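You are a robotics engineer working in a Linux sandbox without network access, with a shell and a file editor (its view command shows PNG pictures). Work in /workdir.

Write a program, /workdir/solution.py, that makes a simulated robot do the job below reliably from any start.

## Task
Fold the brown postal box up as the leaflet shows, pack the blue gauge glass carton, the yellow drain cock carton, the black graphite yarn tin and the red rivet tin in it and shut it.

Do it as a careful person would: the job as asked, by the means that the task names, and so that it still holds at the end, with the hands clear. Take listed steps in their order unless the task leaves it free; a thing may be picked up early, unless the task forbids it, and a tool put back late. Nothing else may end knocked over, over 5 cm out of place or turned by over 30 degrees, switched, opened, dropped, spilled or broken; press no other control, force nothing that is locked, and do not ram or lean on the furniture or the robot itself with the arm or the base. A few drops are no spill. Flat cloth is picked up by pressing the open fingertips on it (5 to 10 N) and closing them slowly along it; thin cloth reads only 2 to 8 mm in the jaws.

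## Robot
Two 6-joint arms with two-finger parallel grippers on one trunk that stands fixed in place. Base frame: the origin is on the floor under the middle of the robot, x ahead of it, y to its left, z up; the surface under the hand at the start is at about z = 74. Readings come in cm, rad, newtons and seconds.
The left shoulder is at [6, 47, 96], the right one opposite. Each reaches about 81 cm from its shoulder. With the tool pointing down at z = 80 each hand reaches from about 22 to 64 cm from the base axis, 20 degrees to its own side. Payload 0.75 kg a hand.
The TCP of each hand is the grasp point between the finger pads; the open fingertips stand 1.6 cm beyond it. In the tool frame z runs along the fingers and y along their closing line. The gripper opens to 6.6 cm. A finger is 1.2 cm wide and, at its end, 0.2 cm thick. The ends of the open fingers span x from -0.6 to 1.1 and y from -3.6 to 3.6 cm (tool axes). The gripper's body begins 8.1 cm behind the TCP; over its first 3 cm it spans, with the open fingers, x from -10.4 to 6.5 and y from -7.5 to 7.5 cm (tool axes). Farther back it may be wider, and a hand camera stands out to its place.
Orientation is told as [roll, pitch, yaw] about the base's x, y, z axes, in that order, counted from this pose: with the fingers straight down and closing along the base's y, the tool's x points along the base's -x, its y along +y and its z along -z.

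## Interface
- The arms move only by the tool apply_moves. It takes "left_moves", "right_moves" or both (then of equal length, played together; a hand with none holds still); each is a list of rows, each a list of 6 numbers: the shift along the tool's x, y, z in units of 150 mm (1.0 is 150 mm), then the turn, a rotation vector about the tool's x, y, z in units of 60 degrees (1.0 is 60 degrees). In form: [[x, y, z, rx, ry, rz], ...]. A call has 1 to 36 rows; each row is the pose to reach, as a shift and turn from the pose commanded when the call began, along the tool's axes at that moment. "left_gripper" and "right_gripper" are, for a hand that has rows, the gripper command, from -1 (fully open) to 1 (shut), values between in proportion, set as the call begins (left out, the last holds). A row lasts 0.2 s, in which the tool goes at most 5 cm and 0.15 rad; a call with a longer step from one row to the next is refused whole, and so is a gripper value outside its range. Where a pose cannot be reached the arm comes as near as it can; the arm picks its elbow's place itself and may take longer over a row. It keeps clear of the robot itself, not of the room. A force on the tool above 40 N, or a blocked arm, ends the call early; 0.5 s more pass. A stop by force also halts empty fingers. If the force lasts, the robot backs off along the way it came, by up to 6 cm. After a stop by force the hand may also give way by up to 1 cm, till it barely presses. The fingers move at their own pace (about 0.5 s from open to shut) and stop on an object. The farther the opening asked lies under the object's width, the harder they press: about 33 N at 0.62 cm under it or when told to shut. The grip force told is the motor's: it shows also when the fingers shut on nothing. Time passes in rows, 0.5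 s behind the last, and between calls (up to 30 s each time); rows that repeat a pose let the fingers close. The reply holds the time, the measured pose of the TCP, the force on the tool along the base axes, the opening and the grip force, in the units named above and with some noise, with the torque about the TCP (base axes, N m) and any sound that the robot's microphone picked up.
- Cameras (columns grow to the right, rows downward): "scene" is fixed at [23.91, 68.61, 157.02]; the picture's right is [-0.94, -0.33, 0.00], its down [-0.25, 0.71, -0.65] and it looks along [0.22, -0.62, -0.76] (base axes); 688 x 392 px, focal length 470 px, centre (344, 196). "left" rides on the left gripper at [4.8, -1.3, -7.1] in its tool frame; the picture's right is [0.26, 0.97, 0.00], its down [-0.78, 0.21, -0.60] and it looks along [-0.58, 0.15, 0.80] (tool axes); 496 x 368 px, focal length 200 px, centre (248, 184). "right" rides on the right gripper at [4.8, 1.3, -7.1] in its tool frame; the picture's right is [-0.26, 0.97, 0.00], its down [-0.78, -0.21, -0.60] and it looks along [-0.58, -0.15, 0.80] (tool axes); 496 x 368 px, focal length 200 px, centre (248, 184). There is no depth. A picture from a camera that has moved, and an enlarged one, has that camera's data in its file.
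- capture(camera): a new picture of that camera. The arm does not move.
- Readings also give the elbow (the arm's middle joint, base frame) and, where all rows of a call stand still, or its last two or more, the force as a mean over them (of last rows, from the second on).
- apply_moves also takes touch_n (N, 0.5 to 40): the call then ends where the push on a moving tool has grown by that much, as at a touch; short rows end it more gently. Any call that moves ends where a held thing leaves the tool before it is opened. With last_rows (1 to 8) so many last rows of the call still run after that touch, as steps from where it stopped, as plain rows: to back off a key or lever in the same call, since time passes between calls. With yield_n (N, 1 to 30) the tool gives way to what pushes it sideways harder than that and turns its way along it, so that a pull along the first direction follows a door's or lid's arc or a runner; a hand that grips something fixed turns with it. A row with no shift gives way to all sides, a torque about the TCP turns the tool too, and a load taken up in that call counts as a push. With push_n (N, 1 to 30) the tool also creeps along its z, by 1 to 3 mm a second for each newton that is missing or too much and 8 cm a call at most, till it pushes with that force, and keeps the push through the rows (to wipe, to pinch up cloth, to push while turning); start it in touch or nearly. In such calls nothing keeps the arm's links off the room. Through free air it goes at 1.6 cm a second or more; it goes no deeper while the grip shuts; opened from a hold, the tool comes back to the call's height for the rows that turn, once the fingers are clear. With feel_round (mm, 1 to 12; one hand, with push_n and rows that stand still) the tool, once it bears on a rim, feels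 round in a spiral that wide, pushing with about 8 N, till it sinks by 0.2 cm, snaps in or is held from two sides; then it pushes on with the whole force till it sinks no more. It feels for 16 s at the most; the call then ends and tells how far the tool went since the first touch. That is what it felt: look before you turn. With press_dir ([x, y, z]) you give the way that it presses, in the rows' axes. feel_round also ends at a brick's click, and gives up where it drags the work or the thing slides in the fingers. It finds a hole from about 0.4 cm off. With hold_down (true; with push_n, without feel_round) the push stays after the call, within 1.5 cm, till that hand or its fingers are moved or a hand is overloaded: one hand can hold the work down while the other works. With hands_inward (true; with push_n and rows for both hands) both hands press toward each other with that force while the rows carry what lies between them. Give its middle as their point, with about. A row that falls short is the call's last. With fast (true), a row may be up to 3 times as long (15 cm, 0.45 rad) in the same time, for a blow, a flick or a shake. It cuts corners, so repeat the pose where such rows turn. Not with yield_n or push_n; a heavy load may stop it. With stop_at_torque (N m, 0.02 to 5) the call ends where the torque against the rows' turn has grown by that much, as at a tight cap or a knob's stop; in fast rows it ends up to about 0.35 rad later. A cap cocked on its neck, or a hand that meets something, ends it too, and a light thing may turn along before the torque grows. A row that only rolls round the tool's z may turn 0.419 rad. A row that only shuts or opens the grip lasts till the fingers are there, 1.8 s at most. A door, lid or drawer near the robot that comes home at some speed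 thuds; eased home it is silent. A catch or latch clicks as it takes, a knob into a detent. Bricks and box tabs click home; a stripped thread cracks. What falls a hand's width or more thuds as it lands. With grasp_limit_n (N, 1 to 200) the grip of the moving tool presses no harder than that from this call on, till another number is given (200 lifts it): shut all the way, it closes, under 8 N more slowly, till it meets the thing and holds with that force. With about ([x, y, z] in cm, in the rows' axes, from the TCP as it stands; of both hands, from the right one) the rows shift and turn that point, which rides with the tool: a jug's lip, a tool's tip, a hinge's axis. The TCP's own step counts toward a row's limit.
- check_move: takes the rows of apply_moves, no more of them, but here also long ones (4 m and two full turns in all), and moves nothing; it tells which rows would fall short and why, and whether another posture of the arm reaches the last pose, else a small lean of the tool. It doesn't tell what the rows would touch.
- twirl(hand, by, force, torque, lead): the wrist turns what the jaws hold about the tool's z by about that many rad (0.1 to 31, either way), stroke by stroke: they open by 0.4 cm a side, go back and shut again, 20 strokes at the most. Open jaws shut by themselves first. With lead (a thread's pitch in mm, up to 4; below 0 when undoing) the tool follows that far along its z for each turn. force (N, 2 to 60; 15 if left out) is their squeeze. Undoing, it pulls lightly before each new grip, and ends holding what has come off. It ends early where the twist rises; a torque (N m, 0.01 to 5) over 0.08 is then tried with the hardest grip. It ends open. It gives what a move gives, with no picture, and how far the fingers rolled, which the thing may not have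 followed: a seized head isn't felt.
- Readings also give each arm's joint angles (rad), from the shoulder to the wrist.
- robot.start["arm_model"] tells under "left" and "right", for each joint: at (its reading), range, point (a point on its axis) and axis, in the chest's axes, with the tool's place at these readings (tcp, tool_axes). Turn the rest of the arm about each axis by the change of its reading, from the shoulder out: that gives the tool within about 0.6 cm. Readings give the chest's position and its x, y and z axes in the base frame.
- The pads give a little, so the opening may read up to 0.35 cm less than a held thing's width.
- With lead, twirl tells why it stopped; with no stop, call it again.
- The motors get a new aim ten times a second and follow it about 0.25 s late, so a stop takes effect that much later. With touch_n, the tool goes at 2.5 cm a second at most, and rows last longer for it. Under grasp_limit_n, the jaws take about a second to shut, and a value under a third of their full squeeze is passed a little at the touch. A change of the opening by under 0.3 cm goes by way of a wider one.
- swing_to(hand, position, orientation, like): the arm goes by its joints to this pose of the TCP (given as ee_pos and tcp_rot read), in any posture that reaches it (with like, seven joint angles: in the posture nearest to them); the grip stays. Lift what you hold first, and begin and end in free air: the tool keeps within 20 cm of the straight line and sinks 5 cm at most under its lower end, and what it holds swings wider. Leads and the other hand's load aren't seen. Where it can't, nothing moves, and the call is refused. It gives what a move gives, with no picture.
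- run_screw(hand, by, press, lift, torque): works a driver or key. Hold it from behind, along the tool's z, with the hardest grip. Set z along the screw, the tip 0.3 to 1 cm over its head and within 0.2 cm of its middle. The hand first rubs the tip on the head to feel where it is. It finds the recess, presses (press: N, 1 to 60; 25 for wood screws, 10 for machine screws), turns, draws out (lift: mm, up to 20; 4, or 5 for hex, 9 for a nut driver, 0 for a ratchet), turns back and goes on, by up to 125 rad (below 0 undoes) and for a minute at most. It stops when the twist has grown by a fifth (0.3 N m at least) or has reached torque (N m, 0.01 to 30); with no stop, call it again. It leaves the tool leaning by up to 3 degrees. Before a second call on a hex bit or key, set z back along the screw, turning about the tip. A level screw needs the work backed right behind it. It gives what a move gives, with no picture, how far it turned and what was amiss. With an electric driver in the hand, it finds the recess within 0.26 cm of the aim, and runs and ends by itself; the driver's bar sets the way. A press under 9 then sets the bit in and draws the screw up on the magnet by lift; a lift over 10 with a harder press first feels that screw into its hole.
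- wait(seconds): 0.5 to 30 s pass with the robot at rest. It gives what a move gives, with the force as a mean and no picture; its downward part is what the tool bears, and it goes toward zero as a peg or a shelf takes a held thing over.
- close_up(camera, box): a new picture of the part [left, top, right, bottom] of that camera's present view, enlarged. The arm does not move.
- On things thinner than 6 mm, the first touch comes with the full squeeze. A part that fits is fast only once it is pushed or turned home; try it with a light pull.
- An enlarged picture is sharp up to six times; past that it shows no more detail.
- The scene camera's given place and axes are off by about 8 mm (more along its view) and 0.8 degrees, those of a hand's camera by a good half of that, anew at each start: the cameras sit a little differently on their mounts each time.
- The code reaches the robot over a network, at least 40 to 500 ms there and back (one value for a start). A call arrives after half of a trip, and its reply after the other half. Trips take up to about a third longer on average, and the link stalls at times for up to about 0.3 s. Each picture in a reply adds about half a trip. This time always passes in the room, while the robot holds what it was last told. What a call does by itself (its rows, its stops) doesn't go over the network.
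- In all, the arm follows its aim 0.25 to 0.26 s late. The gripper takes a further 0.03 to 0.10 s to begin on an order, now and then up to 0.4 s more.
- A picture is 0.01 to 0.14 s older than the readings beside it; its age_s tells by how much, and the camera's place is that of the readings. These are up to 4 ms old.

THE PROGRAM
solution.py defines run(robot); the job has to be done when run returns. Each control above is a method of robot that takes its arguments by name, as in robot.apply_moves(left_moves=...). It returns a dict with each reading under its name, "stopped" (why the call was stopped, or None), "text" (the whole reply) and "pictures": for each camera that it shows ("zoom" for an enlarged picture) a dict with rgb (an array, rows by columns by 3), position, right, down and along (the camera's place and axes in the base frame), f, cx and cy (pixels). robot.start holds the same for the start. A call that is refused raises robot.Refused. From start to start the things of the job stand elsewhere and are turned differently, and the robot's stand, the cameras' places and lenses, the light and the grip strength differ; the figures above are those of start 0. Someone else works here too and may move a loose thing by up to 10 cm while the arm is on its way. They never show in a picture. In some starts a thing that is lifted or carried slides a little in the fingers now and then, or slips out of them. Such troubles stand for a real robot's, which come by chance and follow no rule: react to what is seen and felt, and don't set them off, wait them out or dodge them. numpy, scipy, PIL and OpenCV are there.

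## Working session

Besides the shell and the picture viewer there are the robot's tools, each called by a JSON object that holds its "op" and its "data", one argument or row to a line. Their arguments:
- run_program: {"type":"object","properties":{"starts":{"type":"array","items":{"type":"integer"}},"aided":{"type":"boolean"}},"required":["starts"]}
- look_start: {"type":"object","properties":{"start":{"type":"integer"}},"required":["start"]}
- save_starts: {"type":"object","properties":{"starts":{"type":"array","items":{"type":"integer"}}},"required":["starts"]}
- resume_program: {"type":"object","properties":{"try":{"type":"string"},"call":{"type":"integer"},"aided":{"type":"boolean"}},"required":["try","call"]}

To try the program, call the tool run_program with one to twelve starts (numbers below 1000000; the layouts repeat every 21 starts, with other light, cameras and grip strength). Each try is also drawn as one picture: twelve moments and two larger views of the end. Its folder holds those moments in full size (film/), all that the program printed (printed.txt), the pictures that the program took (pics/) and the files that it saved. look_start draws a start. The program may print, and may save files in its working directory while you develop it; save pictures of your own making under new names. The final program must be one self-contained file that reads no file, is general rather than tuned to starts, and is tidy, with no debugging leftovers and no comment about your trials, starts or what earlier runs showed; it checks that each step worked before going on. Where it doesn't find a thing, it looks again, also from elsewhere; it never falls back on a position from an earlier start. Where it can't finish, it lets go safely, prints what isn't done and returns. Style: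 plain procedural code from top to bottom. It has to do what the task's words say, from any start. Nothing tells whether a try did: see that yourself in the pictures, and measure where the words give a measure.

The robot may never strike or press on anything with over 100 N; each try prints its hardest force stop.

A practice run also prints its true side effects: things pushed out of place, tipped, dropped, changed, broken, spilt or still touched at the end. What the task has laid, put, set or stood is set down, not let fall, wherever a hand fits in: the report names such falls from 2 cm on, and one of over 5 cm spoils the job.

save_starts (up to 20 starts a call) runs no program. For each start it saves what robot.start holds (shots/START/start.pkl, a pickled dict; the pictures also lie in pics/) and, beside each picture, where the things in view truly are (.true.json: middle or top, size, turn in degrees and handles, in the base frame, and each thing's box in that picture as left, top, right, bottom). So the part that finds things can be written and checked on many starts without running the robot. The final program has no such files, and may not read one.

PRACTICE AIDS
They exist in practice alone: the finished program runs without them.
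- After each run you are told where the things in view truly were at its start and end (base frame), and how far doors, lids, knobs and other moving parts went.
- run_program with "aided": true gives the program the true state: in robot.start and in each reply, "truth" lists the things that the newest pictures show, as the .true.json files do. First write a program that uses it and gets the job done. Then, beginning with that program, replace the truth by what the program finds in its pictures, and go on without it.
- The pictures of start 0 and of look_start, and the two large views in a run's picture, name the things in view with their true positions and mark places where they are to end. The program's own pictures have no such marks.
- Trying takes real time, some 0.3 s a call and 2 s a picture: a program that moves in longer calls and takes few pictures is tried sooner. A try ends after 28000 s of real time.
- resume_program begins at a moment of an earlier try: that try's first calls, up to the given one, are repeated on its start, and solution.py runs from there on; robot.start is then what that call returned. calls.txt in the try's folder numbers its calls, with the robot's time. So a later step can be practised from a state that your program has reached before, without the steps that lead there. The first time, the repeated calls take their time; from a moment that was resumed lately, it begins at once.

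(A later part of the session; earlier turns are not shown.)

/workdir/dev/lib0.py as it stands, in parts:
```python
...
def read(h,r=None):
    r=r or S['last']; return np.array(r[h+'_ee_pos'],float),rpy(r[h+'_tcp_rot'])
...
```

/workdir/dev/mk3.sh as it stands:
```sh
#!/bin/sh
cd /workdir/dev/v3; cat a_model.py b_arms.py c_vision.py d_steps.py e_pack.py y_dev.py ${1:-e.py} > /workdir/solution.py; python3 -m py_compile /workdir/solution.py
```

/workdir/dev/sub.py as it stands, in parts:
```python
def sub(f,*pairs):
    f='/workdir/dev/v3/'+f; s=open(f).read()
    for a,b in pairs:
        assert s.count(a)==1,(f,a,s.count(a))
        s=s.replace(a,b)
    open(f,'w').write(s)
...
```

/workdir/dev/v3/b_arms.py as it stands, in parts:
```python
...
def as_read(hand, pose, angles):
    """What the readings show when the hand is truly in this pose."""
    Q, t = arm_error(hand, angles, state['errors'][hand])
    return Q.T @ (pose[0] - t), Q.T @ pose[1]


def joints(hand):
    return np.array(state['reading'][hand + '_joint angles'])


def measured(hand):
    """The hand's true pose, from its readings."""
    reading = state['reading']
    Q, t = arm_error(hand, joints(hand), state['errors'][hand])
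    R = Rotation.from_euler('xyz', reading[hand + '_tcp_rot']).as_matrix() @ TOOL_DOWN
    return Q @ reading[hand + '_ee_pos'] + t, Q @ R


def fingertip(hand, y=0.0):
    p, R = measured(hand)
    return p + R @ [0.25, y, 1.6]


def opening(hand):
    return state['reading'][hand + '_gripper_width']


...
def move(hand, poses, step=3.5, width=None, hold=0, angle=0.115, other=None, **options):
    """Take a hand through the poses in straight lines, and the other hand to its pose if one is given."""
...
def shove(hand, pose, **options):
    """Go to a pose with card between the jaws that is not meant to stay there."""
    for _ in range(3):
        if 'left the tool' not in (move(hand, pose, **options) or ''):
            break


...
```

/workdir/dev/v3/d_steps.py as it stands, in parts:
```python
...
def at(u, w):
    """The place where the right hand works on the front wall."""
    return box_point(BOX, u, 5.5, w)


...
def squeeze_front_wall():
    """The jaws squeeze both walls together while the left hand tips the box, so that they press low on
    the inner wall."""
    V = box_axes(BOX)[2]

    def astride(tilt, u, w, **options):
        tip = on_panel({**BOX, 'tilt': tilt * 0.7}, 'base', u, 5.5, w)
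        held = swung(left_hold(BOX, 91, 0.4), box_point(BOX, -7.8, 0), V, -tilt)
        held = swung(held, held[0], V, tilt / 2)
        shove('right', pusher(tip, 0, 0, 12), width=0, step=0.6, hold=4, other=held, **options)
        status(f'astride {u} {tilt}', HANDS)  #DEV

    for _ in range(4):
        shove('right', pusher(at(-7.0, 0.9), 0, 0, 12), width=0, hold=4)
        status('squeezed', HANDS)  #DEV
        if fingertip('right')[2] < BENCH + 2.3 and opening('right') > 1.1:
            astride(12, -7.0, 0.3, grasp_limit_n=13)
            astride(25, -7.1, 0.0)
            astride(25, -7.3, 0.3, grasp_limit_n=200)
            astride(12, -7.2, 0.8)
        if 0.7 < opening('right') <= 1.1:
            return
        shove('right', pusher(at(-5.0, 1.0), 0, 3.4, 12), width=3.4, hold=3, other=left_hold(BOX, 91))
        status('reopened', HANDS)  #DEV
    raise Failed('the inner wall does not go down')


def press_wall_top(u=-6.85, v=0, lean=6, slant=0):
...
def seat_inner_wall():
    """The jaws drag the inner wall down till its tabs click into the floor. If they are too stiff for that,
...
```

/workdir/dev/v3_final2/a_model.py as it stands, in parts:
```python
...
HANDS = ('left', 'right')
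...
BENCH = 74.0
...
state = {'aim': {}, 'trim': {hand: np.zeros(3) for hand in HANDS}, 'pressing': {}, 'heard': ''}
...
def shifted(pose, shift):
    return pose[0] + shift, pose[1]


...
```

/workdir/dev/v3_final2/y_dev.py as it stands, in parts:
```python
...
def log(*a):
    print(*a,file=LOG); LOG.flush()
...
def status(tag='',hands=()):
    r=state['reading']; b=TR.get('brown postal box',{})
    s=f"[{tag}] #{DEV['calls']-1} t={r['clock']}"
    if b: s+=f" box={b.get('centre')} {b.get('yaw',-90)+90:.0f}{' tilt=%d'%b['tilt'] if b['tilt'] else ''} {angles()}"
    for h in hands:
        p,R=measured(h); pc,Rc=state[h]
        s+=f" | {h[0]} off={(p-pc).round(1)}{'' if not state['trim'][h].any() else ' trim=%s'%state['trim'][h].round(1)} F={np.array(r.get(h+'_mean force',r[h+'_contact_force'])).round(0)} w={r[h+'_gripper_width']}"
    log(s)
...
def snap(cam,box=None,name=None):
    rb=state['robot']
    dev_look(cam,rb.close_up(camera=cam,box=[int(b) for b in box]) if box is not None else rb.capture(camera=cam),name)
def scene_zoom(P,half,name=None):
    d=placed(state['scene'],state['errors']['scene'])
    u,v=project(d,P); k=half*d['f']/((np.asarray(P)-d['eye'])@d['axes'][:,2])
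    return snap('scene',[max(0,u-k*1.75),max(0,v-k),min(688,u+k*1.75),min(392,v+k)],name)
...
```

```bash
cd /workdir; sed -n 105,270p dev/v3/b_arms.py; grep -n "" runs/132_start55/log.txt | sed -n '/fold the front wall/,/raise the back wall/p' | cut -c1-200 | head -70
```

```text
    """Keep a reply's readings and sounds. Returns why its call was cut short, or None."""
    state['reading'] = reply
    state['heard'] += ' '.join(line for line in reply['text'].splitlines() if line.startswith('heard'))
    dev_note(reply)  #DEV
    return reply['stopped'] or ('out of reach' if 'out of reach' in reply['text'] else None)


def command_for(hand, pose, angles, drift):
    """The command that brings the soft joints to this pose: it leads each joint by its friction, the way it
    has been moving (drift, -1 to 1), and lifts shoulder and elbow by their sag."""
    p0, R0, points, ways = chain(hand, angles)
    lever = np.cross(ways, p0 - points)[:, 2]
    p1, R1 = chain(hand, angles + (FRICTION + LOAD_FRICTION * np.abs(lever)) * drift + SAG * lever)[:2]
    p, R = as_read(hand, pose, angles)
    return p + p1 - p0 + state['trim'][hand], R1 @ R0.T @ R


def take_up(hand):
    """After a stop the hand is commanded to where it stands."""
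    pose = measured(hand)
    state['aim'][hand] = {'command': as_read(hand, pose, joints(hand)), 'drift': np.zeros(7)}
    state[hand] = pose


def aims_along(hand, path):
    """The command for each pose of a path."""
    aims, drift, angles = [], state['aim'][hand]['drift'], joints_for(hand, state[hand], joints(hand))[0]
    for pose in path:
        last, angles = angles, joints_for(hand, pose, angles)[0]
        drift = np.clip(drift + np.clip((angles - last) * 100, -1, 1), -1, 1)
        aims.append({'pose': pose, 'command': command_for(hand, pose, angles, drift), 'drift': drift})
        dev_row(hand, pose, angles, joints_for(hand, pose, angles)[1])  #DEV
    return aims


def play(paths, **options):
    """Take each hand through its poses, one a row. Returns why the arms were stopped, or None."""
    aims = {hand: aims_along(hand, path) for hand, path in paths.items()}
    for first in range(0, max(map(len, paths.values())), 36):
        for hand in paths:
            (p0, R0), part = state['aim'][hand]['command'], aims[hand][first:first + 36]
            options[hand + '_moves'] = [np.r_[R0.T @ (p - p0) / 15, rotation_vector(R0.T @ R) * 3 / np.pi].tolist()
                                        for p, R in (aim['command'] for aim in part)]
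            state[hand], state['aim'][hand] = part[-1]['pose'], part[-1]
        stopped = note(state['robot'].apply_moves(**options))
        goals = {hand: state[hand] for hand in paths}  #DEV
        if stopped:
            for hand in paths:
                take_up(hand)
                dev_moved(hand, goals[hand], options)  #DEV
            return stopped
        for hand in paths: dev_moved(hand, goals[hand], options)  #DEV
    return None


def move(hand, poses, step=3.5, width=None, hold=0, angle=0.115, other=None, **options):
    """Take a hand through the poses in straight lines, and the other hand to its pose if one is given."""
    paths = {hand: along([state[hand]] + ([poses] if isinstance(poses, tuple) else poses), step, angle)[1:]}
    if other is not None:
        count = max(len(paths[hand]), len(along([state[OTHER[hand]], other], step, angle)) - 1)
        paths = {hand: between(state[hand], poses, count), OTHER[hand]: between(state[OTHER[hand]], other, count)}
    if width is not None:
        options[hand + '_gripper'] = float(np.clip(1 - width / 3.3, -1, 1))
    return play({hand: path + path[-1:] * hold for hand, path in paths.items()}, **options)


def swing(hand, pose, then=()):
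    """Go by the joints to a pose in free air, in a posture that suits the poses to come."""
    angles = posture_for(hand, [pose, *then])[0]
    if not posture_for(hand, [pose, *then])[1]: log('  !! no posture', hand, pose[0])  #DEV
    drift, state['trim'][hand] = np.clip((angles - joints(hand)) * 50, -1, 1), np.zeros(3)
    p, R = command_for(hand, pose, angles, drift)
    orientation = Rotation.from_matrix(R @ TOOL_DOWN).as_euler('xyz')
    note(state['robot'].swing_to(hand=hand, position=p.tolist(), orientation=orientation.tolist(),
                                 like=angles.tolist()))
    state[hand], state['aim'][hand], state['pressing'][hand] = pose, {'command': (p, R), 'drift': drift}, False
    dev_moved(hand, pose, {})  #DEV


def push(hand, way, force, rows, path=None, **options):
    """Creep along way till the hand pushes with that force, and keep that up along the path."""
    way, state['pressing'][hand] = as_read(hand, state[hand], joints(hand))[1].T @ way, True
    return move(hand, path or state[hand], hold=rows, push_n=force, press_dir=way.tolist(), **options)


def bear_down(hand, force, rows, **options):
    """Press straight down. The command creeps the way that the arm gives, or the hand would slide outward."""
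    p, _, points, ways = chain(hand, joints(hand))
    motions = np.cross(ways, p - points)
    return push(hand, -unit((SAG * motions[:, 2]) @ motions), force, rows, **options)


def trim(hand):
    """The hand stands in free air: from now on aim off by as much as it misses its place."""
    state['trim'][hand] = np.clip(state['trim'][hand] + state[hand][0] - measured(hand)[0], -2.5, 2.5)


def lean_for(hand, tip, way, least=0.0, reach=56.5):
    """The least lean of the fingers toward way, in degrees, with which the wrist is within reach."""
    for lean in np.arange(least, 66, 1.0):
        wrist = tip - 21.6 * (sin(lean) * way - cos(lean) * Z)
        if np.linalg.norm(wrist - SHOULDER[hand]) < reach:
            break
    return lean


def go(hand, poses, **options):
    """A move that has to run through."""
    stopped = move(hand, poses, **options)
    if stopped:
        raise Failed(f'the {hand} hand was stopped: {stopped}')


def shove(hand, pose, **options):
    """Go to a pose with card between the jaws that is not meant to stay there."""
    for _ in range(3):
        if 'left the tool' not in (move(hand, pose, **options) or ''):
            break


def settle(hand):
    """A hand's command creeps on by an unknown way while it presses: set it to where the hand stands."""
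    try:
        swing(hand, measured(hand))
    except state['robot'].Refused:
        take_up(hand)


def let_go(hand, rise):
    """Lift a pressing hand off."""
    move(hand, shifted(state[hand], rise * Z), step=2.5)
    settle(hand)


def release(hand, width, back=7.0):
    """Open the jaws and draw back along the fingers."""
    if state['pressing'].get(hand):
        settle(hand)
    move(hand, state[hand], width=width, hold=2)
    move(hand, shifted(state[hand], -back * state[hand][1][:, 2]), step=2)


def park(hand):
    """Take a hand out of the way of the work and of the scene camera."""
    x, y, _ = state['scene place']
    right = [20.0, -24.0, 108.0] if x > 12 and y < 0 else [32.0, -30.0, 98.0]
    pose = np.array([22.0, 30.0, 108.0] if hand == 'left' else right), TOOL_DOWN
    if np.linalg.norm(state[hand][0] - pose[0]) > 0.1:
        swing(hand, pose)


def clear_hands():
    """Set down a held item, let go of the card, draw back along the fingers and park."""
    for hand in HANDS:
        if opening(hand) > 2.5 and state['reading'][hand + '_grip_force'] > 8:
            low = shifted(state[hand], (BENCH + 2 - state[hand][0][2]) * Z)
            for _ in range(3):  # the joints' friction may pass for a touch
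                move(hand, low, step=0.5, touch_n=10)
                status(f'lowered {measured(hand)[0][2]:.1f}', [hand])  #DEV
            move(hand, state[hand], width=6.6, hold=4, grasp_limit_n=200)
        if state['pressing'].get(hand) and opening(hand) < 0.1:
            let_go(hand, 14)
        elif measured(hand)[0][2] < BENCH + 22:
            release(hand, max(opening(hand), 3.0), 8)
            move(hand, shifted(state[hand], 8 * Z))
        park(hand)
45:--- fold the front wall t=407.5
46:[carried] #207 t=417.4 | l off=[ 0.   0.2 -0. ] F=[-6.  5.  7.] w=0.18
47:[up] #211 t=426.5 | l off=[0.3 0.2 0. ] F=[-1.  4.  4.] w=0.18 | r off=[ 0.4 -0.3 -0.3] trim=[0.1 0.1 0.1] F=[10. 13. -5.] w=0.0
48:  !! short right [ 1.47 -0.63  1.2 ] 2deg goal [35.75  2.67 82.54] #213
49:[dragged] #213 t=431.5 | l off=[ 1.   0.9 -0. ] F=[-4. 12.  8.] w=0.18 | r off=[ 1.5 -0.6  1.2] trim=[0.1 0.1 0.1] F=[5. 4. 3.] w=5.82
50:[held] #215 t=435.6 | l off=[ 0.5  0.2 -0.1] F=[ 1.  4. 18.] w=0.19 | r off=[ 0.6 -0.2  0.4] trim=[0.1 0.1 0.1] F=[10. 14. -1.] w=5.82
51:   seen#42 38.4 15.6 93.0 0 
52:[bent] #218 t=439.6 | l off=[ 0.5  0.2 -0.1] F=[ 1.  4. 21.] w=0.19 | r off=[-0.  -0.1 -0.4] trim=[-0.4  0.2 -0.2] F=[-10. -20.   3.] w=5.79
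53:[over] #219 t=441.8 | l off=[ 0.5  0.2 -0.1] F=[ 1.  4. 21.] w=0.19 | r off=[0.1 0.2 0.3] trim=[-0.4  0.2 -0.2] F=[ -7. -15.   7.] w=5.81
54:[down 4.0] #220 t=443.2 | l off=[ 0.5  0.2 -0.1] F=[ 1.  4. 22.] w=0.19 | r off=[0.1 0.4 0.3] trim=[-0.4  0.2 -0.2] F=[ -5. -10.   6.] w=4.9
55:[down 3.3] #221 t=444.4 | l off=[ 0.5  0.2 -0.1] F=[ 1.  4. 22.] w=0.19 | r off=[0.1 0.7 0.6] trim=[-0.4  0.2 -0.2] F=[ -4. -10.  10.] w=4.34
56:[down 2.4] #222 t=445.8 | l off=[ 0.5  0.2 -0.1] F=[ 0.  4. 20.] w=0.19 | r off=[0.1 0.7 1.1] trim=[-0.4  0.2 -0.2] F=[ -4. -10.  12.] w=4.63
57:  !! STOP right #223 stopped in row 3 (right hand): the held thing left the tool; the commanded pose is now the measured 
58:[down 1.2] #224 t=448.8 | l off=[ 0.5  0.2 -0.1] F=[-0.  4. 21.] w=0.19 | r off=[-0.2  0.7  0.9] trim=[-0.4  0.2 -0.2] F=[ 3.  9. -2.] w=4.02
59:[squeezed] #225 t=450.6 | l off=[ 0.6  0.2 -0.1] F=[ 0.  5. 23.] w=0.21 | r off=[0.1 0.5 0.8] trim=[-0.4  0.2 -0.2] F=[ 8. 16.  0.] w=2.01
60:  !! short right [-0.42  0.78  1.29] 1deg goal [33.22  7.86 76.14] #226
61:  !! short left [-0.73  1.13 -1.72] 1deg goal [28.18 17.91 80.08] #226
62:[astride -7.0 12] #226 t=453.2 | l off=[-0.7  1.1 -1.7] F=[  1.   0. -15.] w=0.23 | r off=[-0.4  0.8  1.3] trim=[-0.4  0.2 -0.2] F=[ -5. -10.   4.] w=2.06
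63:  !! short right [0.68 0.82 2.21] 3deg goal [33.23  7.79 75.93] #227
64:  !! short left [ 0.28  2.41 -1.98] 3deg goal [28.26 16.27 82.3 ] #227
65:[astride -7.1 25] #227 t=455.8 | l off=[ 0.3  2.4 -2. ] F=[  2.  11. -16.] w=0.23 | r off=[0.7 0.8 2.2] trim=[-0.4  0.2 -0.2] F=[ -8. -22.   9.] w=2.11
66:  !! short right [0.67 0.88 2.08] 3deg goal [33.24  7.51 76.16] #228
67:  !! short left [ 0.23  2.23 -1.86] 3deg goal [28.26 16.27 82.3 ] #228
68:[astride -7.3 25] #228 t=457.6 | l off=[ 0.2  2.2 -1.9] F=[  2.  11. -13.] w=0.19 | r off=[0.7 0.9 2.1] trim=[-0.4  0.2 -0.2] F=[5. 6. 4.] w=1.98
69:  !! short right [0.3  0.65 1.63] 2deg goal [33.24  7.62 76.61] #229
70:[astride -7.2 12] #229 t=460.3 | l off=[-0.3  1.  -1. ] F=[ 5. -2. -0.] w=0.19 | r off=[0.3 0.7 1.6] trim=[-0.4  0.2 -0.2] F=[ 2.  4. -1.] w=1.21
71:  !! short right [0.61 0.71 2.01] 2deg goal [33.2   8.23 76.3 ] #230
72:[reopened] #230 t=462.0 | l off=[-0.6  0.2 -0.1] F=[-4.  5. 22.] w=0.19 | r off=[0.6 0.7 2. ] trim=[-0.4  0.2 -0.2] F=[-1. -4.  4.] w=3.46
73:  !! short right [1.16 0.29 1.69] 2deg goal [33.22  7.94 76.47] #231
74:[squeezed] #231 t=463.8 | l off=[-0.4  0.3 -0.2] F=[-4.  6. 25.] w=0.19 | r off=[1.2 0.3 1.7] trim=[-0.4  0.2 -0.2] F=[ -3. -12.   0.] w=1.38
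75:  !! short right [0.53 0.77 1.93] 2deg goal [33.2   8.23 76.3 ] #232
76:[reopened] #232 t=465.4 | l off=[-0.4  0.3 -0.2] F=[-4.  6. 24.] w=0.19 | r off=[0.5 0.8 1.9] trim=[-0.4  0.2 -0.2] F=[-1. -4.  4.] w=3.45
77:  !! short right [0.9  0.44 1.6 ] 2deg goal [33.22  7.94 76.47] #233
78:[squeezed] #233 t=467.3 | l off=[-0.3  0.3 -0.2] F=[-4.  5. 22.] w=0.19 | r off=[0.9 0.4 1.6] trim=[-0.4  0.2 -0.2] F=[-1. -7.  2.] w=1.49
79:  !! short right [0.43 0.84 1.83] 2deg goal [33.2   8.23 76.3 ] #234
80:[reopened] #234 t=468.9 | l off=[-0.3  0.3 -0.2] F=[-4.  6. 22.] w=0.19 | r off=[0.4 0.8 1.8] trim=[-0.4  0.2 -0.2] F=[-1. -3.  4.] w=3.19
81:  !! short right [0.89 0.63 1.52] 2deg goal [33.22  7.94 76.47] #235
82:[squeezed] #235 t=470.7 | l off=[-0.1  0.4 -0.2] F=[-3.  5. 21.] w=0.2 | r off=[0.9 0.6 1.5] trim=[-0.4  0.2 -0.2] F=[ 1. -2.  1.] w=1.41
83:  !! short right [0.33 0.85 1.69] 2deg goal [33.2   8.23 76.3 ] #236
84:[reopened] #236 t=472.3 | l off=[-0.1  0.4 -0.2] F=[-3.  5. 21.] w=0.2 | r off=[0.3 0.9 1.7] trim=[-0.4  0.2 -0.2] F=[1. 1. 4.] w=3.4
85:FAILED the inner wall does not go down
86:  !! short right [0.16 0.87 1.49] 2deg goal [33.2   8.23 76.3 ] #242
87:   seen#44 37.0 15.8 92.8 273/6 fw=52 ls=80 rs=78
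88:--- fold the front wall t=490.3
89:[carried] #253 t=499.9 | l off=[-0.   0.1 -0.2] F=[-14.   5.   4.] w=0.17
90:   seen#46 41.1 19.2 90.0 261/2 fw=52 ls=80 rs=78
91:[carried] #263 t=516.5 | l off=[0.1 0.1 0. ] F=[-4.  5.  4.] w=0.19
92:[upright] #268 t=527.8 | l off=[ 0.  -0.  -0.1] F=[-2.  4. 22.] w=0.19 | r off=[ 0.7 -0.5 -0.2] trim=[-0.  -0.   0.2] F=[ -9. -17.   7.] w=4.91
93:  !! STOP right #269 stopped in row 4 (right hand): the held thing left the tool; the commanded pose is now the measured 
94:  !! short right [ 1.32 -0.48  1.32] 1deg goal [32.75  9.15 78.91] #270
95:[down 30] #270 t=530.9 | l off=[ 0.1  0.  -0.1] F=[ 0.  2. 20.] w=0.19 | r off=[ 1.3 -0.5  1.3] trim=[-0.  -0.   0.2] F=[ -9. -18.   1.] w=4.56
96:  !! short right [ 1.42 -0.41  1.61] 2deg goal [32.61  9.44 78.53] #271
97:[down 17] #271 t=532.9 | l off=[ 0.1  0.  -0.1] F=[ 1.  3. 23.] w=0.19 | r off=[ 1.4 -0.4  1.6] trim=[-0.  -0.   0.2] F=[ -6. -18.   3.] w=4.08
98:  !! short right [ 1.48 -0.34  2.27] 2deg goal [32.47  9.48 77.79] #272
99:[down 4] #272 t=534.3 | l off=[ 0.2  0.1 -0.1] F=[-2.  3. 24.] w=0.19 | r off=[ 1.5 -0.3  2.3] trim=[-0.  -0.   0.2] F=[-10. -26.  10.] w=3.74
100:  !! short right [1.92 0.27 3.24] 3deg goal [32.41  7.9  76.48] #273
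101:[squeezed] #273 t=536.1 | l off=[ 0.3  0.2 -0.1] F=[-1.  4. 23.] w=0.2 | r off=[1.9 0.3 3.2] trim=[-0.  -0.   0.2] F=[ -4. -16.  12.] w=1.03
102:[seated 4.08] #274 t=538.4 | l off=[ 0.3  0.2 -0.1] F=[-1.  4. 23.] w=0.2 | r off=[1.9 0.3 3.2] trim=[-0.  -0.   0.2] F=[ 4.  2. 15.] w=1.1
103:[seated 4.05] #275 t=540.6 | l off=[ 0.4  0.2 -0.1] F=[-1.  4. 23.] w=0.2 | r off=[1.9 0.4 3.2] trim=[-0.  -0.   0.2] F=[ 2. -1. 16.] w=1.14
104:[seated 4.05] #276 t=542.8 | l off=[ 0.4  0.2 -0.1] F=[-1.  4. 23.] w=0.2 | r off=[1.9 0.4 3.2] trim=[-0.  -0.   0.2] F=[ 4.  4. 16.] w=1.14
105:[seated 3.97] #277 t=545.0 | l off=[ 0.3  0.2 -0.1] F=[-2.  4. 23.] w=0.2 | r off=[1.9 0.4 3.1] trim=[-0.  -0.   0.2] F=[ 6.  7. 16.] w=1.17
106:  !! short right [1.86 0.33 3.08] 3deg goal [32.41  7.9  76.48] #278
107:  !! short right [1.16 0.34 1.07] 2deg goal [32.41  7.63 77.79] #280
108:  !! short right [1.07 0.36 1.  ] 2deg goal [32.41  7.63 77.79] #281
109:[new hold] #282 t=554.9 | l off=[ 0.3  0.  -0.1] F=[ 1.  1. 17.] w=0.24 | r off=[1.1 0.4 1. ] F=[ 8. 15. 11.] w=1.29
110:[pressed] #289 t=568.2 | l off=[ 0.1 -0.1 -0.1] trim=[ 0.1 -0.2  0.2] F=[ 6. -3. 18.] w=0.0 | r off=[1.1 0.2 0.9] F=[ 4.  4. 11.] w=1.26
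111:  !! short left [-0.89  0.64 -2.74] 0deg goal [45.3   8.69 92.87] #290
112:[pressed] #295 t=578.2 | l off=[ 0.  -0.1 -0.1] trim=[-0.1 -0.1  0.1] F=[ 6. -3. 19.] w=0.0 | r off=[0.8 0.4 0.9] F=[ 4.  6. 11.] w=1.27
113:  !! short left [-1.12  0.82 -2.63] 0deg goal [45.3   8.99 92.87] #296
114:[pressed] #301 t=588.6 | l off=[-0.  -0.2 -0.4] trim=[-0.2 -0.2  0.1] F=[ 7. -4. 17.] w=0.0 | r off=[0.7 0.3 0.8] F=[ 1. -1. 11.] w=1.31
```

```bash
cd /workdir; cat > dev/v3/e.py <<'EOF'
RESUME='/workdir/runs/132_start55'
def body(robot):
    log('ranges', np.array(state['arms']['right']['range']).round(2).tolist())
    log('errors', state['errors']['right'].round(3), state['errors']['left'].round(3), 'chest', state['chest'])
    status('now',HANDS); log(joints('right'))
    R=as_read('right',state['right'],joints('right'))[1]
    rows=[np.r_[R.T@(-k*Z)/15,0,0,0].tolist() for k in (0.01,1,2,3)]
    log(robot.check_move(right_moves=rows)['text'][:600])
    move('right',state['right'],width=3.4,hold=3); status('open',HANDS)
    for k in range(3):
        move('right',shifted(state['right'],-0.8*Z),hold=3); status('lower',HANDS); log(joints('right'), state['reading']['text'][:200].replace('\n',' | '))
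    snap('left',name='c_left'); snap('right',name='c_right'); scene_zoom(at(-3,8),16,'c_scene')
EOF
sh dev/mk3.sh
```

```text
(no output)
```

{"op": "resume_program", "data": {
  "try": "132_start55",
  "call": 231
}}

```text
start 55: the program ran to its end; ended at 472 s after 8 calls; force stops 0; side effects: post box inner is still touched; post box left side is still touched; picture: runs/134_start55/film.png
truly, at the start (base frame, cm): brown postal box middle [38.2, 21.7, 74.1], turned -82.0 degrees; blue gauge glass carton middle [41.7, -7.6, 76.0], turned -91.0 degrees; brown postal box inside top [38.4, 21.7, 74.3], turned -82.0 degrees; yellow drain cock carton middle [30.0, -6.9, 76.0], turned -91.0 degrees; black graphite yarn tin middle [41.5, -16.8, 75.9], turned -91.0 degrees; red rivet tin middle [29.8, -16.1, 75.9], turned -91.0 degrees; order board middle [35.4, -11.2, 74.5], turned -91.0 degrees; brown postal box right front ear middle [29.9, 7.8, 74.1], turned to -0.0 degrees (shut 90.0, open 0.0); brown postal box right side middle [40.0, 9.3, 74.1], turned to 0.0 degrees (shut 90.0, open 0.0); brown postal box front wall middle [28.2, 20.3, 74.1], turned to -0.0 degrees (shut 90.0, open 0.0); brown postal box wall top middle [25.5, 19.9, 74.1], turned to -0.0 degrees (shut 90.0, open 0.0); brown postal box inner wall middle [22.9, 19.5, 74.1], turned to -0.0 degrees (shut 90.0, open 0.0); brown postal box right back ear middle [49.9, 10.7, 74.1], turned to 0.0 degrees (shut 90.0, open 0.0); brown postal box left front ear middle [26.3, 32.7, 74.1], turned to -0.0 degrees (shut 90.0, open 0.0); brown postal box back wall middle [48.2, 23.2, 74.1], turned to -0.0 degrees (shut 90.0, open 0.0); brown postal box left side middle [36.4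, 34.2, 74.1], turned to 0.0 degrees (shut 90.0, open 0.0)
truly, at the end (base frame, cm): brown postal box middle [38.6, 16.1, 74.1], turned 3.0 degrees; blue gauge glass carton middle [41.7, -7.6, 76.0], turned -91.0 degrees; brown postal box inside top [38.6, 16.3, 74.3], turned 3.0 degrees; yellow drain cock carton middle [30.0, -6.9, 76.0], turned -91.0 degrees; black graphite yarn tin middle [41.5, -16.8, 75.9], turned -91.0 degrees; red rivet tin middle [29.8, -16.1, 75.9], turned -91.0 degrees; brown postal box left front ear middle [31.8, 8.4, 76.5], turned to 89.5 degrees (shut 90.0, open 0.0); brown postal box left side middle [28.5, 15.6, 76.6], turned to 90.4 degrees (shut 90.0, open 0.0); brown postal box left back ear middle [30.8, 22.9, 76.5], turned to 92.1 degrees (shut 90.0, open 0.0); brown postal box inner wall middle [39.0, 10.1, 77.1], turned to 75.4 degrees (shut 90.0, open 0.0); brown postal box front wall middle [39.1, 8.4, 76.6], turned to 87.8 degrees (shut 90.0, open 0.0); brown postal box wall top middle [39.0, 8.7, 79.0], turned to 76.9 degrees (shut 90.0, open 0.0); brown postal box back wall middle [38.0, 26.2, 74.2], turned to 0.3 degrees (shut 90.0, open 0.0); brown postal box right front ear middle [46.3, 9.2, 76.7], turned to 89.4 degrees (shut 90.0, open 0.0); brown postal box left lid wing middle [25.9, 35.4, 74.2], turned to 0.1 degrees (shut 90.0, open 0.0); brown postal box right side middle [48.8, 16.7, 76.6], turned to 88.2 degrees (shut 90.0, open 0.0)
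truly, parts that move: brown postal box right front ear turns from 90 (shut) to 0 (open) degrees: -0 at the start, -0 to 89.4 on the way, 89.4 at the end; brown postal box right side turns from 90 (shut) to 0 (open) degrees: 0 at the start, 0 to 88.7 on the way, 88.2 at the end; brown postal box front wall turns from 90 (shut) to 0 (open) degrees: -0 at the start, -0 to 88.7 on the way, 87.8 at the end; brown postal box wall top turns from 90 (shut) to 0 (open) degrees: -0 at the start, -0 to 80.1 on the way, 76.9 at the end; brown postal box inner wall turns from 90 (shut) to 0 (open) degrees: -0 at the start, -0 to 87.2 on the way, 75.4 at the end; brown postal box right back ear turns from 90 (shut) to 0 (open) degrees: 0 at the start, 0 to 90.8 on the way, 90.8 at the end; brown postal box left front ear turns from 90 (shut) to 0 (open) degrees: -0 at the start, -0 to 89.6 on the way, 89.5 at the end; brown postal box back wall turns from 90 (shut) to 0 (open) degrees: -0 at the start, -0 to 0.3 on the way, 0.3 at the end
```

```bash
cd /workdir; cut -c1-420 runs/134_start55/log.txt | head -30
```

```text
resumed 463.8 463.8
ranges [[-3.05, 3.05], [-1.82, 1.22], [0.0, 0.0], [0.03, 3.11], [-3.05, 3.05], [-1.83, 2.2], [-3.05, 3.05]]
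errors [-0.07 -0.3   0.2  -0.01 -0.    0.    0.11 -0.36  0.03  0.01 -0.    0.    0.   -0.01  0.02  0.01] [ 0.16  0.23  0.73  0.    0.01  0.   -0.28  0.19  0.25  0.01  0.    0.    0.    0.02 -0.01  0.04] chest [ 0.    0.   96.01]
[now] #231 t=463.8 | l off=[-0.4  0.3 -0.2] F=[-4.  6. 25.] w=0.21 | r off=[1.1 0.3 1.7] trim=[-0.4  0.2 -0.2] F=[ -3. -12.   1.] w=1.42
[ 1.14  1.03  0.    0.83 -0.14  1.01  1.17]
every row is in reach
  !! short right [0.37 0.76 1.78] 2deg goal [33.22  7.94 76.47] #232
[open] #232 t=465.9 | l off=[-0.4  0.3 -0.2] F=[-4.  5. 24.] w=0.21 | r off=[0.4 0.8 1.8] trim=[-0.4  0.2 -0.2] F=[ -4. -10.   1.] w=3.4
  !! short right [0.33 0.97 1.82] 2deg goal [33.22  7.94 75.67] #233
[lower] #233 t=467.5 | l off=[-0.4  0.3 -0.2] F=[-4.  5. 23.] w=0.21 | r off=[0.3 1.  1.8] trim=[-0.4  0.2 -0.2] F=[-2. -5.  5.] w=3.4
[ 1.15  1.05  0.    0.83 -0.14  0.99  1.17] clock: 467.5 | left_ee_pos: [28.12, 19.05, 77.0] | left_tcp_rot: [-0.013, 0.409, 1.573] | left_contact_force: [-3.1, 5.4, 24.3] | left_mean force: [-3.63, 5.13, 23.43] | left_torque: [-0.19, 0.3, -0.23] | left_gr
  !! short right [0.25 0.89 1.53] 2deg goal [33.22  7.94 74.87] #234
[lower] #234 t=469.1 | l off=[-0.4  0.2 -0.2] F=[-4.  5. 23.] w=0.21 | r off=[0.2 0.9 1.5] trim=[-0.4  0.2 -0.2] F=[ -6. -15.   5.] w=3.4
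[ 1.15  1.07  0.    0.82 -0.14  0.98  1.18] clock: 469.1 | left_ee_pos: [28.12, 19.04, 77.0] | left_tcp_rot: [-0.013, 0.409, 1.573] | left_contact_force: [-3.2, 5.8, 23.3] | left_mean force: [-3.69, 4.73, 23.11] | left_torque: [-0.18, 0.31, -0.24] | left_g
  !! short right [0.21 1.   1.9 ] 2deg goal [33.22  7.94 74.07] #235
[lower] #235 t=470.7 | l off=[-0.4  0.2 -0.2] F=[-4.  5. 22.] w=0.21 | r off=[0.2 1.  1.9] trim=[-0.4  0.2 -0.2] F=[ -5. -10.   8.] w=3.49
[ 1.16  1.08  0.    0.82 -0.14  0.97  1.18] clock: 470.7 | left_ee_pos: [28.12, 19.04, 77.0] | left_tcp_rot: [-0.014, 0.409, 1.573] | left_contact_force: [-2.8, 4.3, 22.3] | left_mean force: [-4.02, 4.78, 22.42] | left_torque: [-0.27, 0.27, -0.18] | left_g
end 470.7 real=10
```

```bash
cd /workdir; for d in runs/132_start5* runs/121_start* runs/12[2-9]_start* ; do [ -f $d/log.txt ] || continue; n=$(grep -c "astride" $d/log.txt); [ $n -gt 0 ] || continue; echo "== $d"; grep -E "^\[(down 1.2|squeezed|astride -7.1 25|astride -7.2 12|reopened|down 4\]|seated)" $d/log.txt | sed -E 's/#[0-9]+ t=[0-9.]+ \| l off=\[[^]]*\]( trim=\[[^]]*\])? F=\[[^]]*\] w=[0-9.]+ \| r off=//; s/trim=\[[^]]*\] //' | head -6 | tr '\n' ' ' | cut -c1-420; echo; done | head -60
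```

```text
== runs/132_start53
[down 1.2] [0.4 0.9 1.9] F=[ -5. -18.  12.] w=4.08 [squeezed] [0.4 0.6 0.7] F=[ 7. 14.  6.] w=2.05 [astride -7.1 25] [0.  1.1 1.3] F=[ 4.  9. 11.] w=2.39 [astride -7.2 12] [-0.3  0.7  0.6] F=[ -7. -18.   5.] w=0.82 [seated 1.44] [-0.3  0.9  0.4] F=[ 1.  5. 13.] w=0.88 [seated 1.35] [-0.2  0.9  0.3] F=[ 1.  6. 16.] w=0.89 

== runs/132_start54
[down 1.2] [0.3 1.1 2.8] F=[ -7. -13.  25.] w=4.56 [squeezed] [0.9 0.4 2.1] F=[-1. -5. 20.] w=1.62 [reopened] [0.1 0.6 0.8] F=[2. 5. 6.] w=3.5 [squeezed] [0.2 0.6 0.5] F=[2. 2. 3.] w=2.11 [astride -7.1 25] [-0.5  0.9  1.1] F=[ 4. 10. 12.] w=2.48 [astride -7.2 12] [-0.5  0.5  0.3] F=[ -5. -13.   4.] w=0.88 

== runs/132_start55
[down 1.2] [-0.2  0.7  0.9] F=[ 3.  9. -2.] w=4.02 [squeezed] [0.1 0.5 0.8] F=[ 8. 16.  0.] w=2.01 [astride -7.1 25] [0.7 0.8 2.2] F=[ -8. -22.   9.] w=2.11 [astride -7.2 12] [0.3 0.7 1.6] F=[ 2.  4. -1.] w=1.21 [reopened] [0.6 0.7 2. ] F=[-1. -4.  4.] w=3.46 [squeezed] [1.2 0.3 1.7] F=[ -3. -12.   0.] w=1.38 

== runs/132_start56
[down 1.2] [-0.1  0.6  0.7] F=[ 8. 18. -3.] w=4.07 [squeezed] [0.2 0.4 0.6] F=[10. 22. -0.] w=2.13 [astride -7.1 25] [0.4 0.7 1.7] F=[ -6. -15.   8.] w=2.32 [astride -7.2 12] [0.1 0.3 1.3] F=[ -4. -10.   0.] w=0.84 [seated 1.60] [0.3 0.6 0.6] F=[3. 7. 9.] w=0.88 

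== runs/132_start57
[down 1.2] [0.2 0.9 2. ] F=[ -7. -17.  20.] w=4.29 [squeezed] [0.5 0.3 0.8] F=[ 2.  2. 11.] w=1.98 [astride -7.1 25] [0.1 0.7 1.3] F=[ 3.  5. 15.] w=2.37 [astride -7.2 12] [0.1 0.3 0.6] F=[-0. -3.  7.] w=0.81 [seated 1.46] [0.2 0.4 0.5] F=[ 1.  2. 14.] w=0.88 

== runs/132_start58
[down 1.2] [0.3 1.  2.5] F=[-2. -8. 23.] w=4.43 [squeezed] [0.3 0.4 0.9] F=[-3. -9. 10.] w=1.97 [astride -7.1 25] [-0.   0.8  1.3] F=[ 2.  6. 16.] w=2.36 [astride -7.2 12] [-0.1  0.4  0.6] F=[ -7. -19.   7.] w=0.85 [seated 1.47] [-0.   0.5  0.5] F=[ 2.  5. 14.] w=0.86 

== runs/121_start11
[down 1.2] #225 t=446.8 box=[38.7, 15.6, 74.1] 93 ls=92 rs=88 lfe=90 rfe=91 lbe=90 fw=89 wt=75 iw=67 | l off=[ 0.4  0.2 -0.1] F=[-2.  6. 22.] w=0.16 | r off=[-0.2  0.6  0.5] F=[ -5. -14.   6.] w=3.98 [squeezed] #226 t=448.5 box=[38.8, 15.9, 74.1] 94 ls=92 rs=88 lfe=90 rfe=90 lbe=90 fw=89 wt=78 iw=90 | l off=[ 0.5  0.3 -0.1] F=[ 1.  4. 21.] w=0.19 | r off=[0.2 0.3 0.4] F=[-1. -5.  5.] w=1.59 [astride -7.1 25] #228 t=4

== runs/121_start23
[down 1.2] #223 t=471.7 box=[38.7, 15.5, 74.1] 92 ls=91 lfe=90 rfe=91 lbe=92 fw=90 wt=98 iw=44 | l off=[ 0.3  0.1 -0.2] F=[-0.  6. 22.] w=0.18 | r off=[-0.2  0.5  0.2] F=[-2. -3.  6.] w=4.02 [squeezed] #224 t=473.5 box=[38.7, 15.5, 74.1] 93 ls=91 lfe=90 rfe=90 lbe=92 fw=89 wt=96 iw=63 | l off=[ 0.4  0.1 -0.2] F=[-1.  6. 22.] w=0.18 | r off=[-0.1  0.5  0.1] F=[1. 0. 3.] w=2.32 [astride -7.1 25] #226 t=478.9 box=[37.9,

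== runs/121_start31
[down 1.2] #240 t=435.5 box=[37.9, 15.0, 74.1] 92 ls=91 lfe=90 rfe=100 lbe=91 fw=89 wt=86 iw=27 | l off=[ 0.3  0.  -0. ] F=[-1.  5. 23.] w=0.22 | r off=[0.2 0.9 2.5] F=[-3. -7. 21.] w=4.35 [squeezed] #241 t=437.1 box=[37.9, 15.0, 74.1] 92 ls=91 lfe=90 rfe=90 lbe=91 fw=89 wt=94 iw=66 | l off=[ 0.3  0.  -0. ] F=[-2.  6. 23.] w=0.22 | r off=[0.  0.3 0.6] F=[2. 3. 8.] w=2.05 [astride -7.1 25] #243 t=442.0 box=[37.6, 15.7

== runs/121_start46
[down 1.2] #224 t=409.3 box=[38.5, 15.8, 74.1] 94 ls=91 rs=90 lfe=90 rfe=90 lbe=91 fw=89 wt=97 iw=50 | l off=[ 0.5  0.2 -0.1] F=[-1.  6. 22.] w=0.19 | r off=[-0.1  0.3  0.1] F=[2. 4. 5.] w=4.06 [squeezed] #225 t=411.0 box=[38.5, 15.8, 74.1] 94 ls=91 rs=90 lfe=90 rfe=90 lbe=91 fw=89 wt=93 iw=68 | l off=[ 0.5  0.2 -0.1] F=[-1.  5. 22.] w=0.19 | r off=[-0.2  0.4  0. ] F=[-1. -3.  3.] w=2.31 [astride -7.1 25] #227 t=415.

== runs/121_start47
[down 1.2] #223 t=468.0 box=[37.8, 15.8, 74.1] 93 ls=91 rs=90 lfe=90 rfe=90 lbe=92 fw=89 wt=98 iw=38 | l off=[ 0.4  0.2 -0. ] F=[-1.  4. 19.] w=0.21 | r off=[-0.2  0.7  0.6] F=[4. 8. 7.] w=4.07 [squeezed] #224 t=470.0 box=[37.9, 15.9, 74.1] 93 ls=91 rs=90 lfe=90 rfe=90 lbe=92 fw=89 wt=95 iw=65 | l off=[ 0.4  0.3 -0. ] F=[ 0.  5. 23.] w=0.21 | r off=[0.1 0.4 0.4] F=[ 0. -2.  6.] w=2.09 [astride -7.1 25] #226 t=475.3 b

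== runs/121_start49
[down 1.2] #223 t=406.1 box=[38.1, 15.2, 74.1] 92 ls=91 rs=92 lfe=90 rfe=104 lbe=91 fw=90 wt=85 iw=21 | l off=[0.3 0.  0. ] F=[-0.  4. 21.] w=0.2 | r off=[0.2 1.1 2.9] F=[ 1.  4. 21.] w=4.56 [squeezed] #224 t=407.8 box=[38.3, 15.6, 74.1] 94 ls=91 rs=91 lfe=91 rfe=91 lbe=91 fw=90 wt=98 iw=58 | l off=[ 0.3  0.1 -0. ] F=[ 0.  5. 22.] w=0.23 | r off=[0.8 0.5 2.2] F=[-2. -7. 18.] w=1.66 [reopened] #225 t=409.2 box=[38.3, 
```

```bash
cd /workdir; python3 - <<'EOF'
exec(open('/workdir/dev/sub.py').read())
sub('d_steps.py',("""        if fingertip('right')[2] < BENCH + 2.3 and opening('right') > 1.1:
            astride(12, -7.0, 0.3, grasp_limit_n=13)""","""        low = fingertip('right')[2] < BENCH + 2.3
        if low and opening('right') > 1.1:
            astride(12, -7.0, 0.3, grasp_limit_n=13)"""),
("""        if 0.7 < opening('right') <= 1.1:
            return
""","""        if low and 0.7 < opening('right') <= 1.1:
            return
"""),
("""        status('reopened', HANDS)  #DEV
""","""        status('reopened', HANDS)  #DEV
        sink('right')
        status('sunk', HANDS)  #DEV
"""))
sub('b_arms.py',("""def settle(hand):
""","""def sink(hand):
    \"\"\"Stiff joints may hold a hand above its place: from now on aim lower by that much.\"\"\"
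    excess = np.clip(measured(hand)[0][2] - state[hand][0][2] - 0.5, 0, 1.5)
    state['trim'][hand] = np.maximum(state['trim'][hand] - excess * Z, -2.5)
    shove(hand, state[hand], hold=2)


def settle(hand):
"""))
EOF
cat > dev/v3/e.py <<'EOF'
RESUME='/workdir/runs/132_start55'
def body(robot):
    state['heard']=''
    try:
        squeeze_front_wall()
        seat_inner_wall()
        log('heard', state['heard'])
    except Failed as t:
        log('FAILED', t)
EOF
sh dev/mk3.sh
```

```text
(no output)
```

{"op": "resume_program", "data": {
  "try": "132_start55",
  "call": 231
}}

```text
start 55: the program ran to its end; ended at 485 s after 10 calls; force stops 0; side effects: post box front is still touched; post box inner is still touched; post box left side is still touched; picture: runs/135_start55/film.png
truly, at the start (base frame, cm): brown postal box middle [38.2, 21.7, 74.1], turned -82.0 degrees; blue gauge glass carton middle [41.7, -7.6, 76.0], turned -91.0 degrees; brown postal box inside top [38.4, 21.7, 74.3], turned -82.0 degrees; yellow drain cock carton middle [30.0, -6.9, 76.0], turned -91.0 degrees; black graphite yarn tin middle [41.5, -16.8, 75.9], turned -91.0 degrees; red rivet tin middle [29.8, -16.1, 75.9], turned -91.0 degrees; order board middle [35.4, -11.2, 74.5], turned -91.0 degrees; brown postal box right front ear middle [29.9, 7.8, 74.1], turned to -0.0 degrees (shut 90.0, open 0.0); brown postal box right side middle [40.0, 9.3, 74.1], turned to 0.0 degrees (shut 90.0, open 0.0); brown postal box front wall middle [28.2, 20.3, 74.1], turned to -0.0 degrees (shut 90.0, open 0.0); brown postal box wall top middle [25.5, 19.9, 74.1], turned to -0.0 degrees (shut 90.0, open 0.0); brown postal box inner wall middle [22.9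, 19.5, 74.1], turned to -0.0 degrees (shut 90.0, open 0.0); brown postal box right back ear middle [49.9, 10.7, 74.1], turned to 0.0 degrees (shut 90.0, open 0.0); brown postal box left front ear middle [26.3, 32.7, 74.1], turned to -0.0 degrees (shut 90.0, open 0.0); brown postal box back wall middle [48.2, 23.2, 74.1], turned to -0.0 degrees (shut 90.0, open 0.0); brown postal box left side middle [36.4, 34.2, 74.1], turned to 0.0 degrees (shut 90.0, open 0.0)
truly, at the end (base frame, cm): brown postal box middle [38.6, 16.5, 75.3], turned 4.0 degrees; blue gauge glass carton middle [41.7, -7.6, 76.0], turned -91.0 degrees; brown postal box inside top [38.6, 16.7, 75.5], turned 4.0 degrees; yellow drain cock carton middle [30.0, -6.9, 76.0], turned -91.0 degrees; black graphite yarn tin middle [41.5, -16.8, 75.9], turned -91.0 degrees; brown postal box left front ear middle [32.0, 8.4, 76.5], turned to 89.6 degrees (shut 90.0, open 0.0); brown postal box left side middle [28.5, 15.4, 77.7], turned to 90.3 degrees (shut 90.0, open 0.0); brown postal box left back ear middle [30.6, 22.7, 78.8], turned to 92.1 degrees (shut 90.0, open 0.0); brown postal box front wall middle [39.2, 8.6, 76.5], turned to 89.6 degrees (shut 90.0, open 0.0); brown postal box inner wall middle [39.2, 9.2, 76.8], turned to 100.2 degrees (shut 90.0, open 0.0); brown postal box wall top middle [39.2, 8.6, 79.0], turned to 80.2 degrees (shut 90.0, open 0.0); brown postal box back wall middle [37.8, 26.5, 76.8], turned to -1.4 degrees (shut 90.0, open 0.0); brown postal box left lid wing middle [25.6, 35.3, 78.1], turned to 0.1 degrees (shut 90.0, open 0.0); brown postal box right side middle [48.8, 17.0, 77.7], turned to 88.7 degrees (shut 90.0, open 0.0); brown postal box right back ear middle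 [45.5, 23.9, 78.9], turned to 90.7 degrees (shut 90.0, open 0.0); brown postal box lid middle [37.1, 35.9, 78.0], turned to -0.4 degrees (shut 90.0, open 0.0)
truly, parts that move: brown postal box right front ear turns from 90 (shut) to 0 (open) degrees: -0 at the start, -0 to -0 on the way, -0 at the end; brown postal box right side turns from 90 (shut) to 0 (open) degrees: 0 at the start, 0 to 88.7 on the way, 88.7 at the end; brown postal box front wall turns from 90 (shut) to 0 (open) degrees: -0 at the start, -0 to 90.6 on the way, 89.6 at the end; brown postal box wall top turns from 90 (shut) to 0 (open) degrees: -0 at the start, -0 to 80.2 on the way, 80.2 at the end; brown postal box inner wall turns from 90 (shut) to 0 (open) degrees: -0 at the start, -0 to 111.5 on the way, 100.2 at the end; brown postal box right back ear turns from 90 (shut) to 0 (open) degrees: 0 at the start, 0 to 90.8 on the way, 90.7 at the end; brown postal box left front ear turns from 90 (shut) to 0 (open) degrees: -0 at the start, -0 to 91.5 on the way, 89.6 at the end; brown postal box back wall turns from 90 (shut) to 0 (open) degrees: -0 at the start, -1.4 to 0.3 on the way, -1.4 at the end
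```

```bash
cd /workdir; d=$(ls -d runs/*_start55 | sort -V | tail -1); echo $d; grep -v "short" $d/log.txt | cut -c1-170 | head -30; grep -n "" runs/132_start55/log.txt | sed -n '115,150p' | grep -v short | cut -c1-170
```

```text
runs/135_start55
resumed 463.8 463.8
[squeezed] #232 t=465.6 | l off=[-0.4  0.3 -0.2] F=[-4.  6. 24.] w=0.21 | r off=[1.2 0.3 1.7] trim=[-0.4  0.2 -0.2] F=[ -4. -14.   1.] w=1.41
[reopened] #233 t=467.2 | l off=[-0.4  0.3 -0.2] F=[-4.  6. 24.] w=0.21 | r off=[0.6 0.8 2. ] trim=[-0.4  0.2 -0.2] F=[-2. -6.  4.] w=3.4
[sunk] #234 t=469.0 | l off=[-0.4  0.3 -0.2] F=[-4.  5. 24.] w=0.21 | r off=[0.6 0.9 0.6] trim=[-0.4  0.2 -1.7] F=[-1. -5.  8.] w=3.51
[squeezed] #235 t=470.8 | l off=[-0.3  0.3 -0.2] F=[-4.  6. 22.] w=0.21 | r off=[0.8 0.4 0.1] trim=[-0.4  0.2 -1.7] F=[-2. -8.  1.] w=1.47
[astride -7.0 12] #236 t=473.4 | l off=[-0.7  1.3 -1.6] F=[  0.   2. -12.] w=0.21 | r off=[0.4 0.8 0.4] trim=[-0.4  0.2 -1.7] F=[3. 6. 5.] w=1.46
[astride -7.1 25] #237 t=476.1 | l off=[-0.6  1.9 -2. ] F=[ -2.   9. -12.] w=0.21 | r off=[0.8 0.7 0.6] trim=[-0.4  0.2 -1.7] F=[ -8. -21.  10.] w=1.65
[astride -7.3 25] #238 t=477.9 | l off=[-0.5  1.8 -1.9] F=[ -0.   8. -12.] w=0.21 | r off=[0.9 0.6 0.4] trim=[-0.4  0.2 -1.7] F=[7. 9. 3.] w=0.94
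[astride -7.2 12] #239 t=480.5 | l off=[-0.6  0.7 -1.1] F=[ 4. -2.  0.] w=0.21 | r off=[ 0.4  0.2 -0. ] trim=[-0.4  0.2 -1.7] F=[ -6. -15.  -1.] w=0.83
[seated 0.72] #240 t=482.7 | l off=[-0.5  0.9 -1.2] F=[ 3.  0. -0.] w=0.21 | r off=[ 0.6  0.6 -0.3] trim=[-0.4  0.2 -1.7] F=[4. 8. 9.] w=0.86
  text ['heard: click, click']
[seated 0.64] #241 t=484.9 | l off=[-0.5  1.  -1.2] F=[3. 1. 1.] w=0.21 | r off=[ 0.7  0.6 -0.4] trim=[-0.4  0.2 -1.7] F=[ 0.  0. 15.] w=0.88
heard heard: click, click
end 484.9 real=26
116:[pressed] #307 t=598.5 | l off=[ 0.1 -0.2 -0.2] trim=[ 0.1 -0.1  0.3] F=[ 6. -3. 18.] w=0.0 | r off=[0.4 0.4 0.8] F=[ 0. -2. 12.] w=1.31
118:FAILED the tabs do not click home
119:  !! IK left [ 46.1   11.02 105.62] [0.62 0.9  0.   0.26 0.31 2.01 2.32]
122:   seen#48 37.1 15.3 91.5 266/2 fw=52 ls=82 rs=80
123:--- fold the front wall t=620.2
124:[carried] #326 t=630.2 | l off=[-0.   0.2 -0.2] F=[-13.   4.   3.] w=0.17
125:   seen#50 41.1 19.1 90.2 264/3 fw=52 ls=82 rs=80
126:[carried] #336 t=646.6 | l off=[ 0.  0. -0.] F=[-4.  6.  6.] w=0.19
127:[upright] #341 t=657.8 | l off=[ 0.1 -0.2 -0.1] F=[-1.  3. 22.] w=0.19 | r off=[ 0.9 -0.5 -0.1] trim=[0.2 0.  0.2] F=[ -9. -16.   6.] w=4.86
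128:  !! STOP right #342 stopped in row 5 (right hand): the held thing left the tool; the commanded pose is now the measured 
129:[down 30] #343 t=661.3 | l off=[ 0.1 -0.1 -0.1] F=[-3.  2. 21.] w=0.19 | r off=[ 1.3 -0.7  0.2] trim=[0.2 0.  0.2] F=[-2. -7.  0.] w=4.54
131:[down 17] #344 t=663.6 | l off=[ 0.2 -0.1 -0.1] F=[-1.  3. 20.] w=0.19 | r off=[ 1.5 -0.4  1.1] trim=[0.2 0.  0.2] F=[ -9. -22.   0.] w=4.07
132:  !! STOP right #345 stopped in row 3 (right hand): the held thing left the tool; the commanded pose is now the measured 
134:[down 4] #346 t=667.5 | l off=[ 0.3 -0.1 -0.1] F=[-0.  3. 22.] w=0.22 | r off=[ 1.9 -0.3  1.7] trim=[0.2 0.  0.2] F=[ -8. -24.   3.] w=3.63
136:[squeezed] #347 t=669.6 | l off=[ 0.3 -0.1 -0.1] F=[-1.  3. 22.] w=0.22 | r off=[1.1 0.3 2.1] trim=[0.2 0.  0.2] F=[ -3. -10.   6.] w=1.49
138:[reopened] #348 t=671.8 | l off=[ 0.3 -0.1 -0.1] F=[ 2.  1. 20.] w=0.22 | r off=[0.6 0.6 1.9] trim=[0.2 0.  0.2] F=[ 0. -0.  5.] w=3.41
140:[squeezed] #349 t=673.7 | l off=[ 0.3 -0.1 -0.1] F=[ 2.  1. 19.] w=0.22 | r off=[0.5 0.3 1.4] trim=[0.2 0.  0.2] F=[-2. -5.  3.] w=1.52
142:[reopened] #350 t=675.3 | l off=[ 0.3 -0.1 -0.1] F=[ 1.  1. 18.] w=0.22 | r off=[0.4 0.6 1.7] trim=[0.2 0.  0.2] F=[-2. -5.  3.] w=3.42
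144:[squeezed] #351 t=677.1 | l off=[ 0.3 -0.1 -0.1] F=[ 1.  1. 18.] w=0.22 | r off=[0.4 0.4 1.4] trim=[0.2 0.  0.2] F=[-3. -7.  3.] w=1.67
147:[astride -7.0 12] #352 t=679.7 | l off=[-0.3  1.4 -1.6] F=[  2.   3. -13.] w=0.27 | r off=[-0.1  1.   1.7] trim=[0.2 0.  0.2] F=[ 4. 13.  5.] w=1.45
150:[astride -7.1 25] #353 t=682.3 | l off=[ 0.4  2.6 -2.1] F=[  4.  11. -18.] w=0.25 | r off=[0.4 0.9 2. ] trim=[0.2 0.  0.2] F=[4. 7. 7.] w=1.58
```

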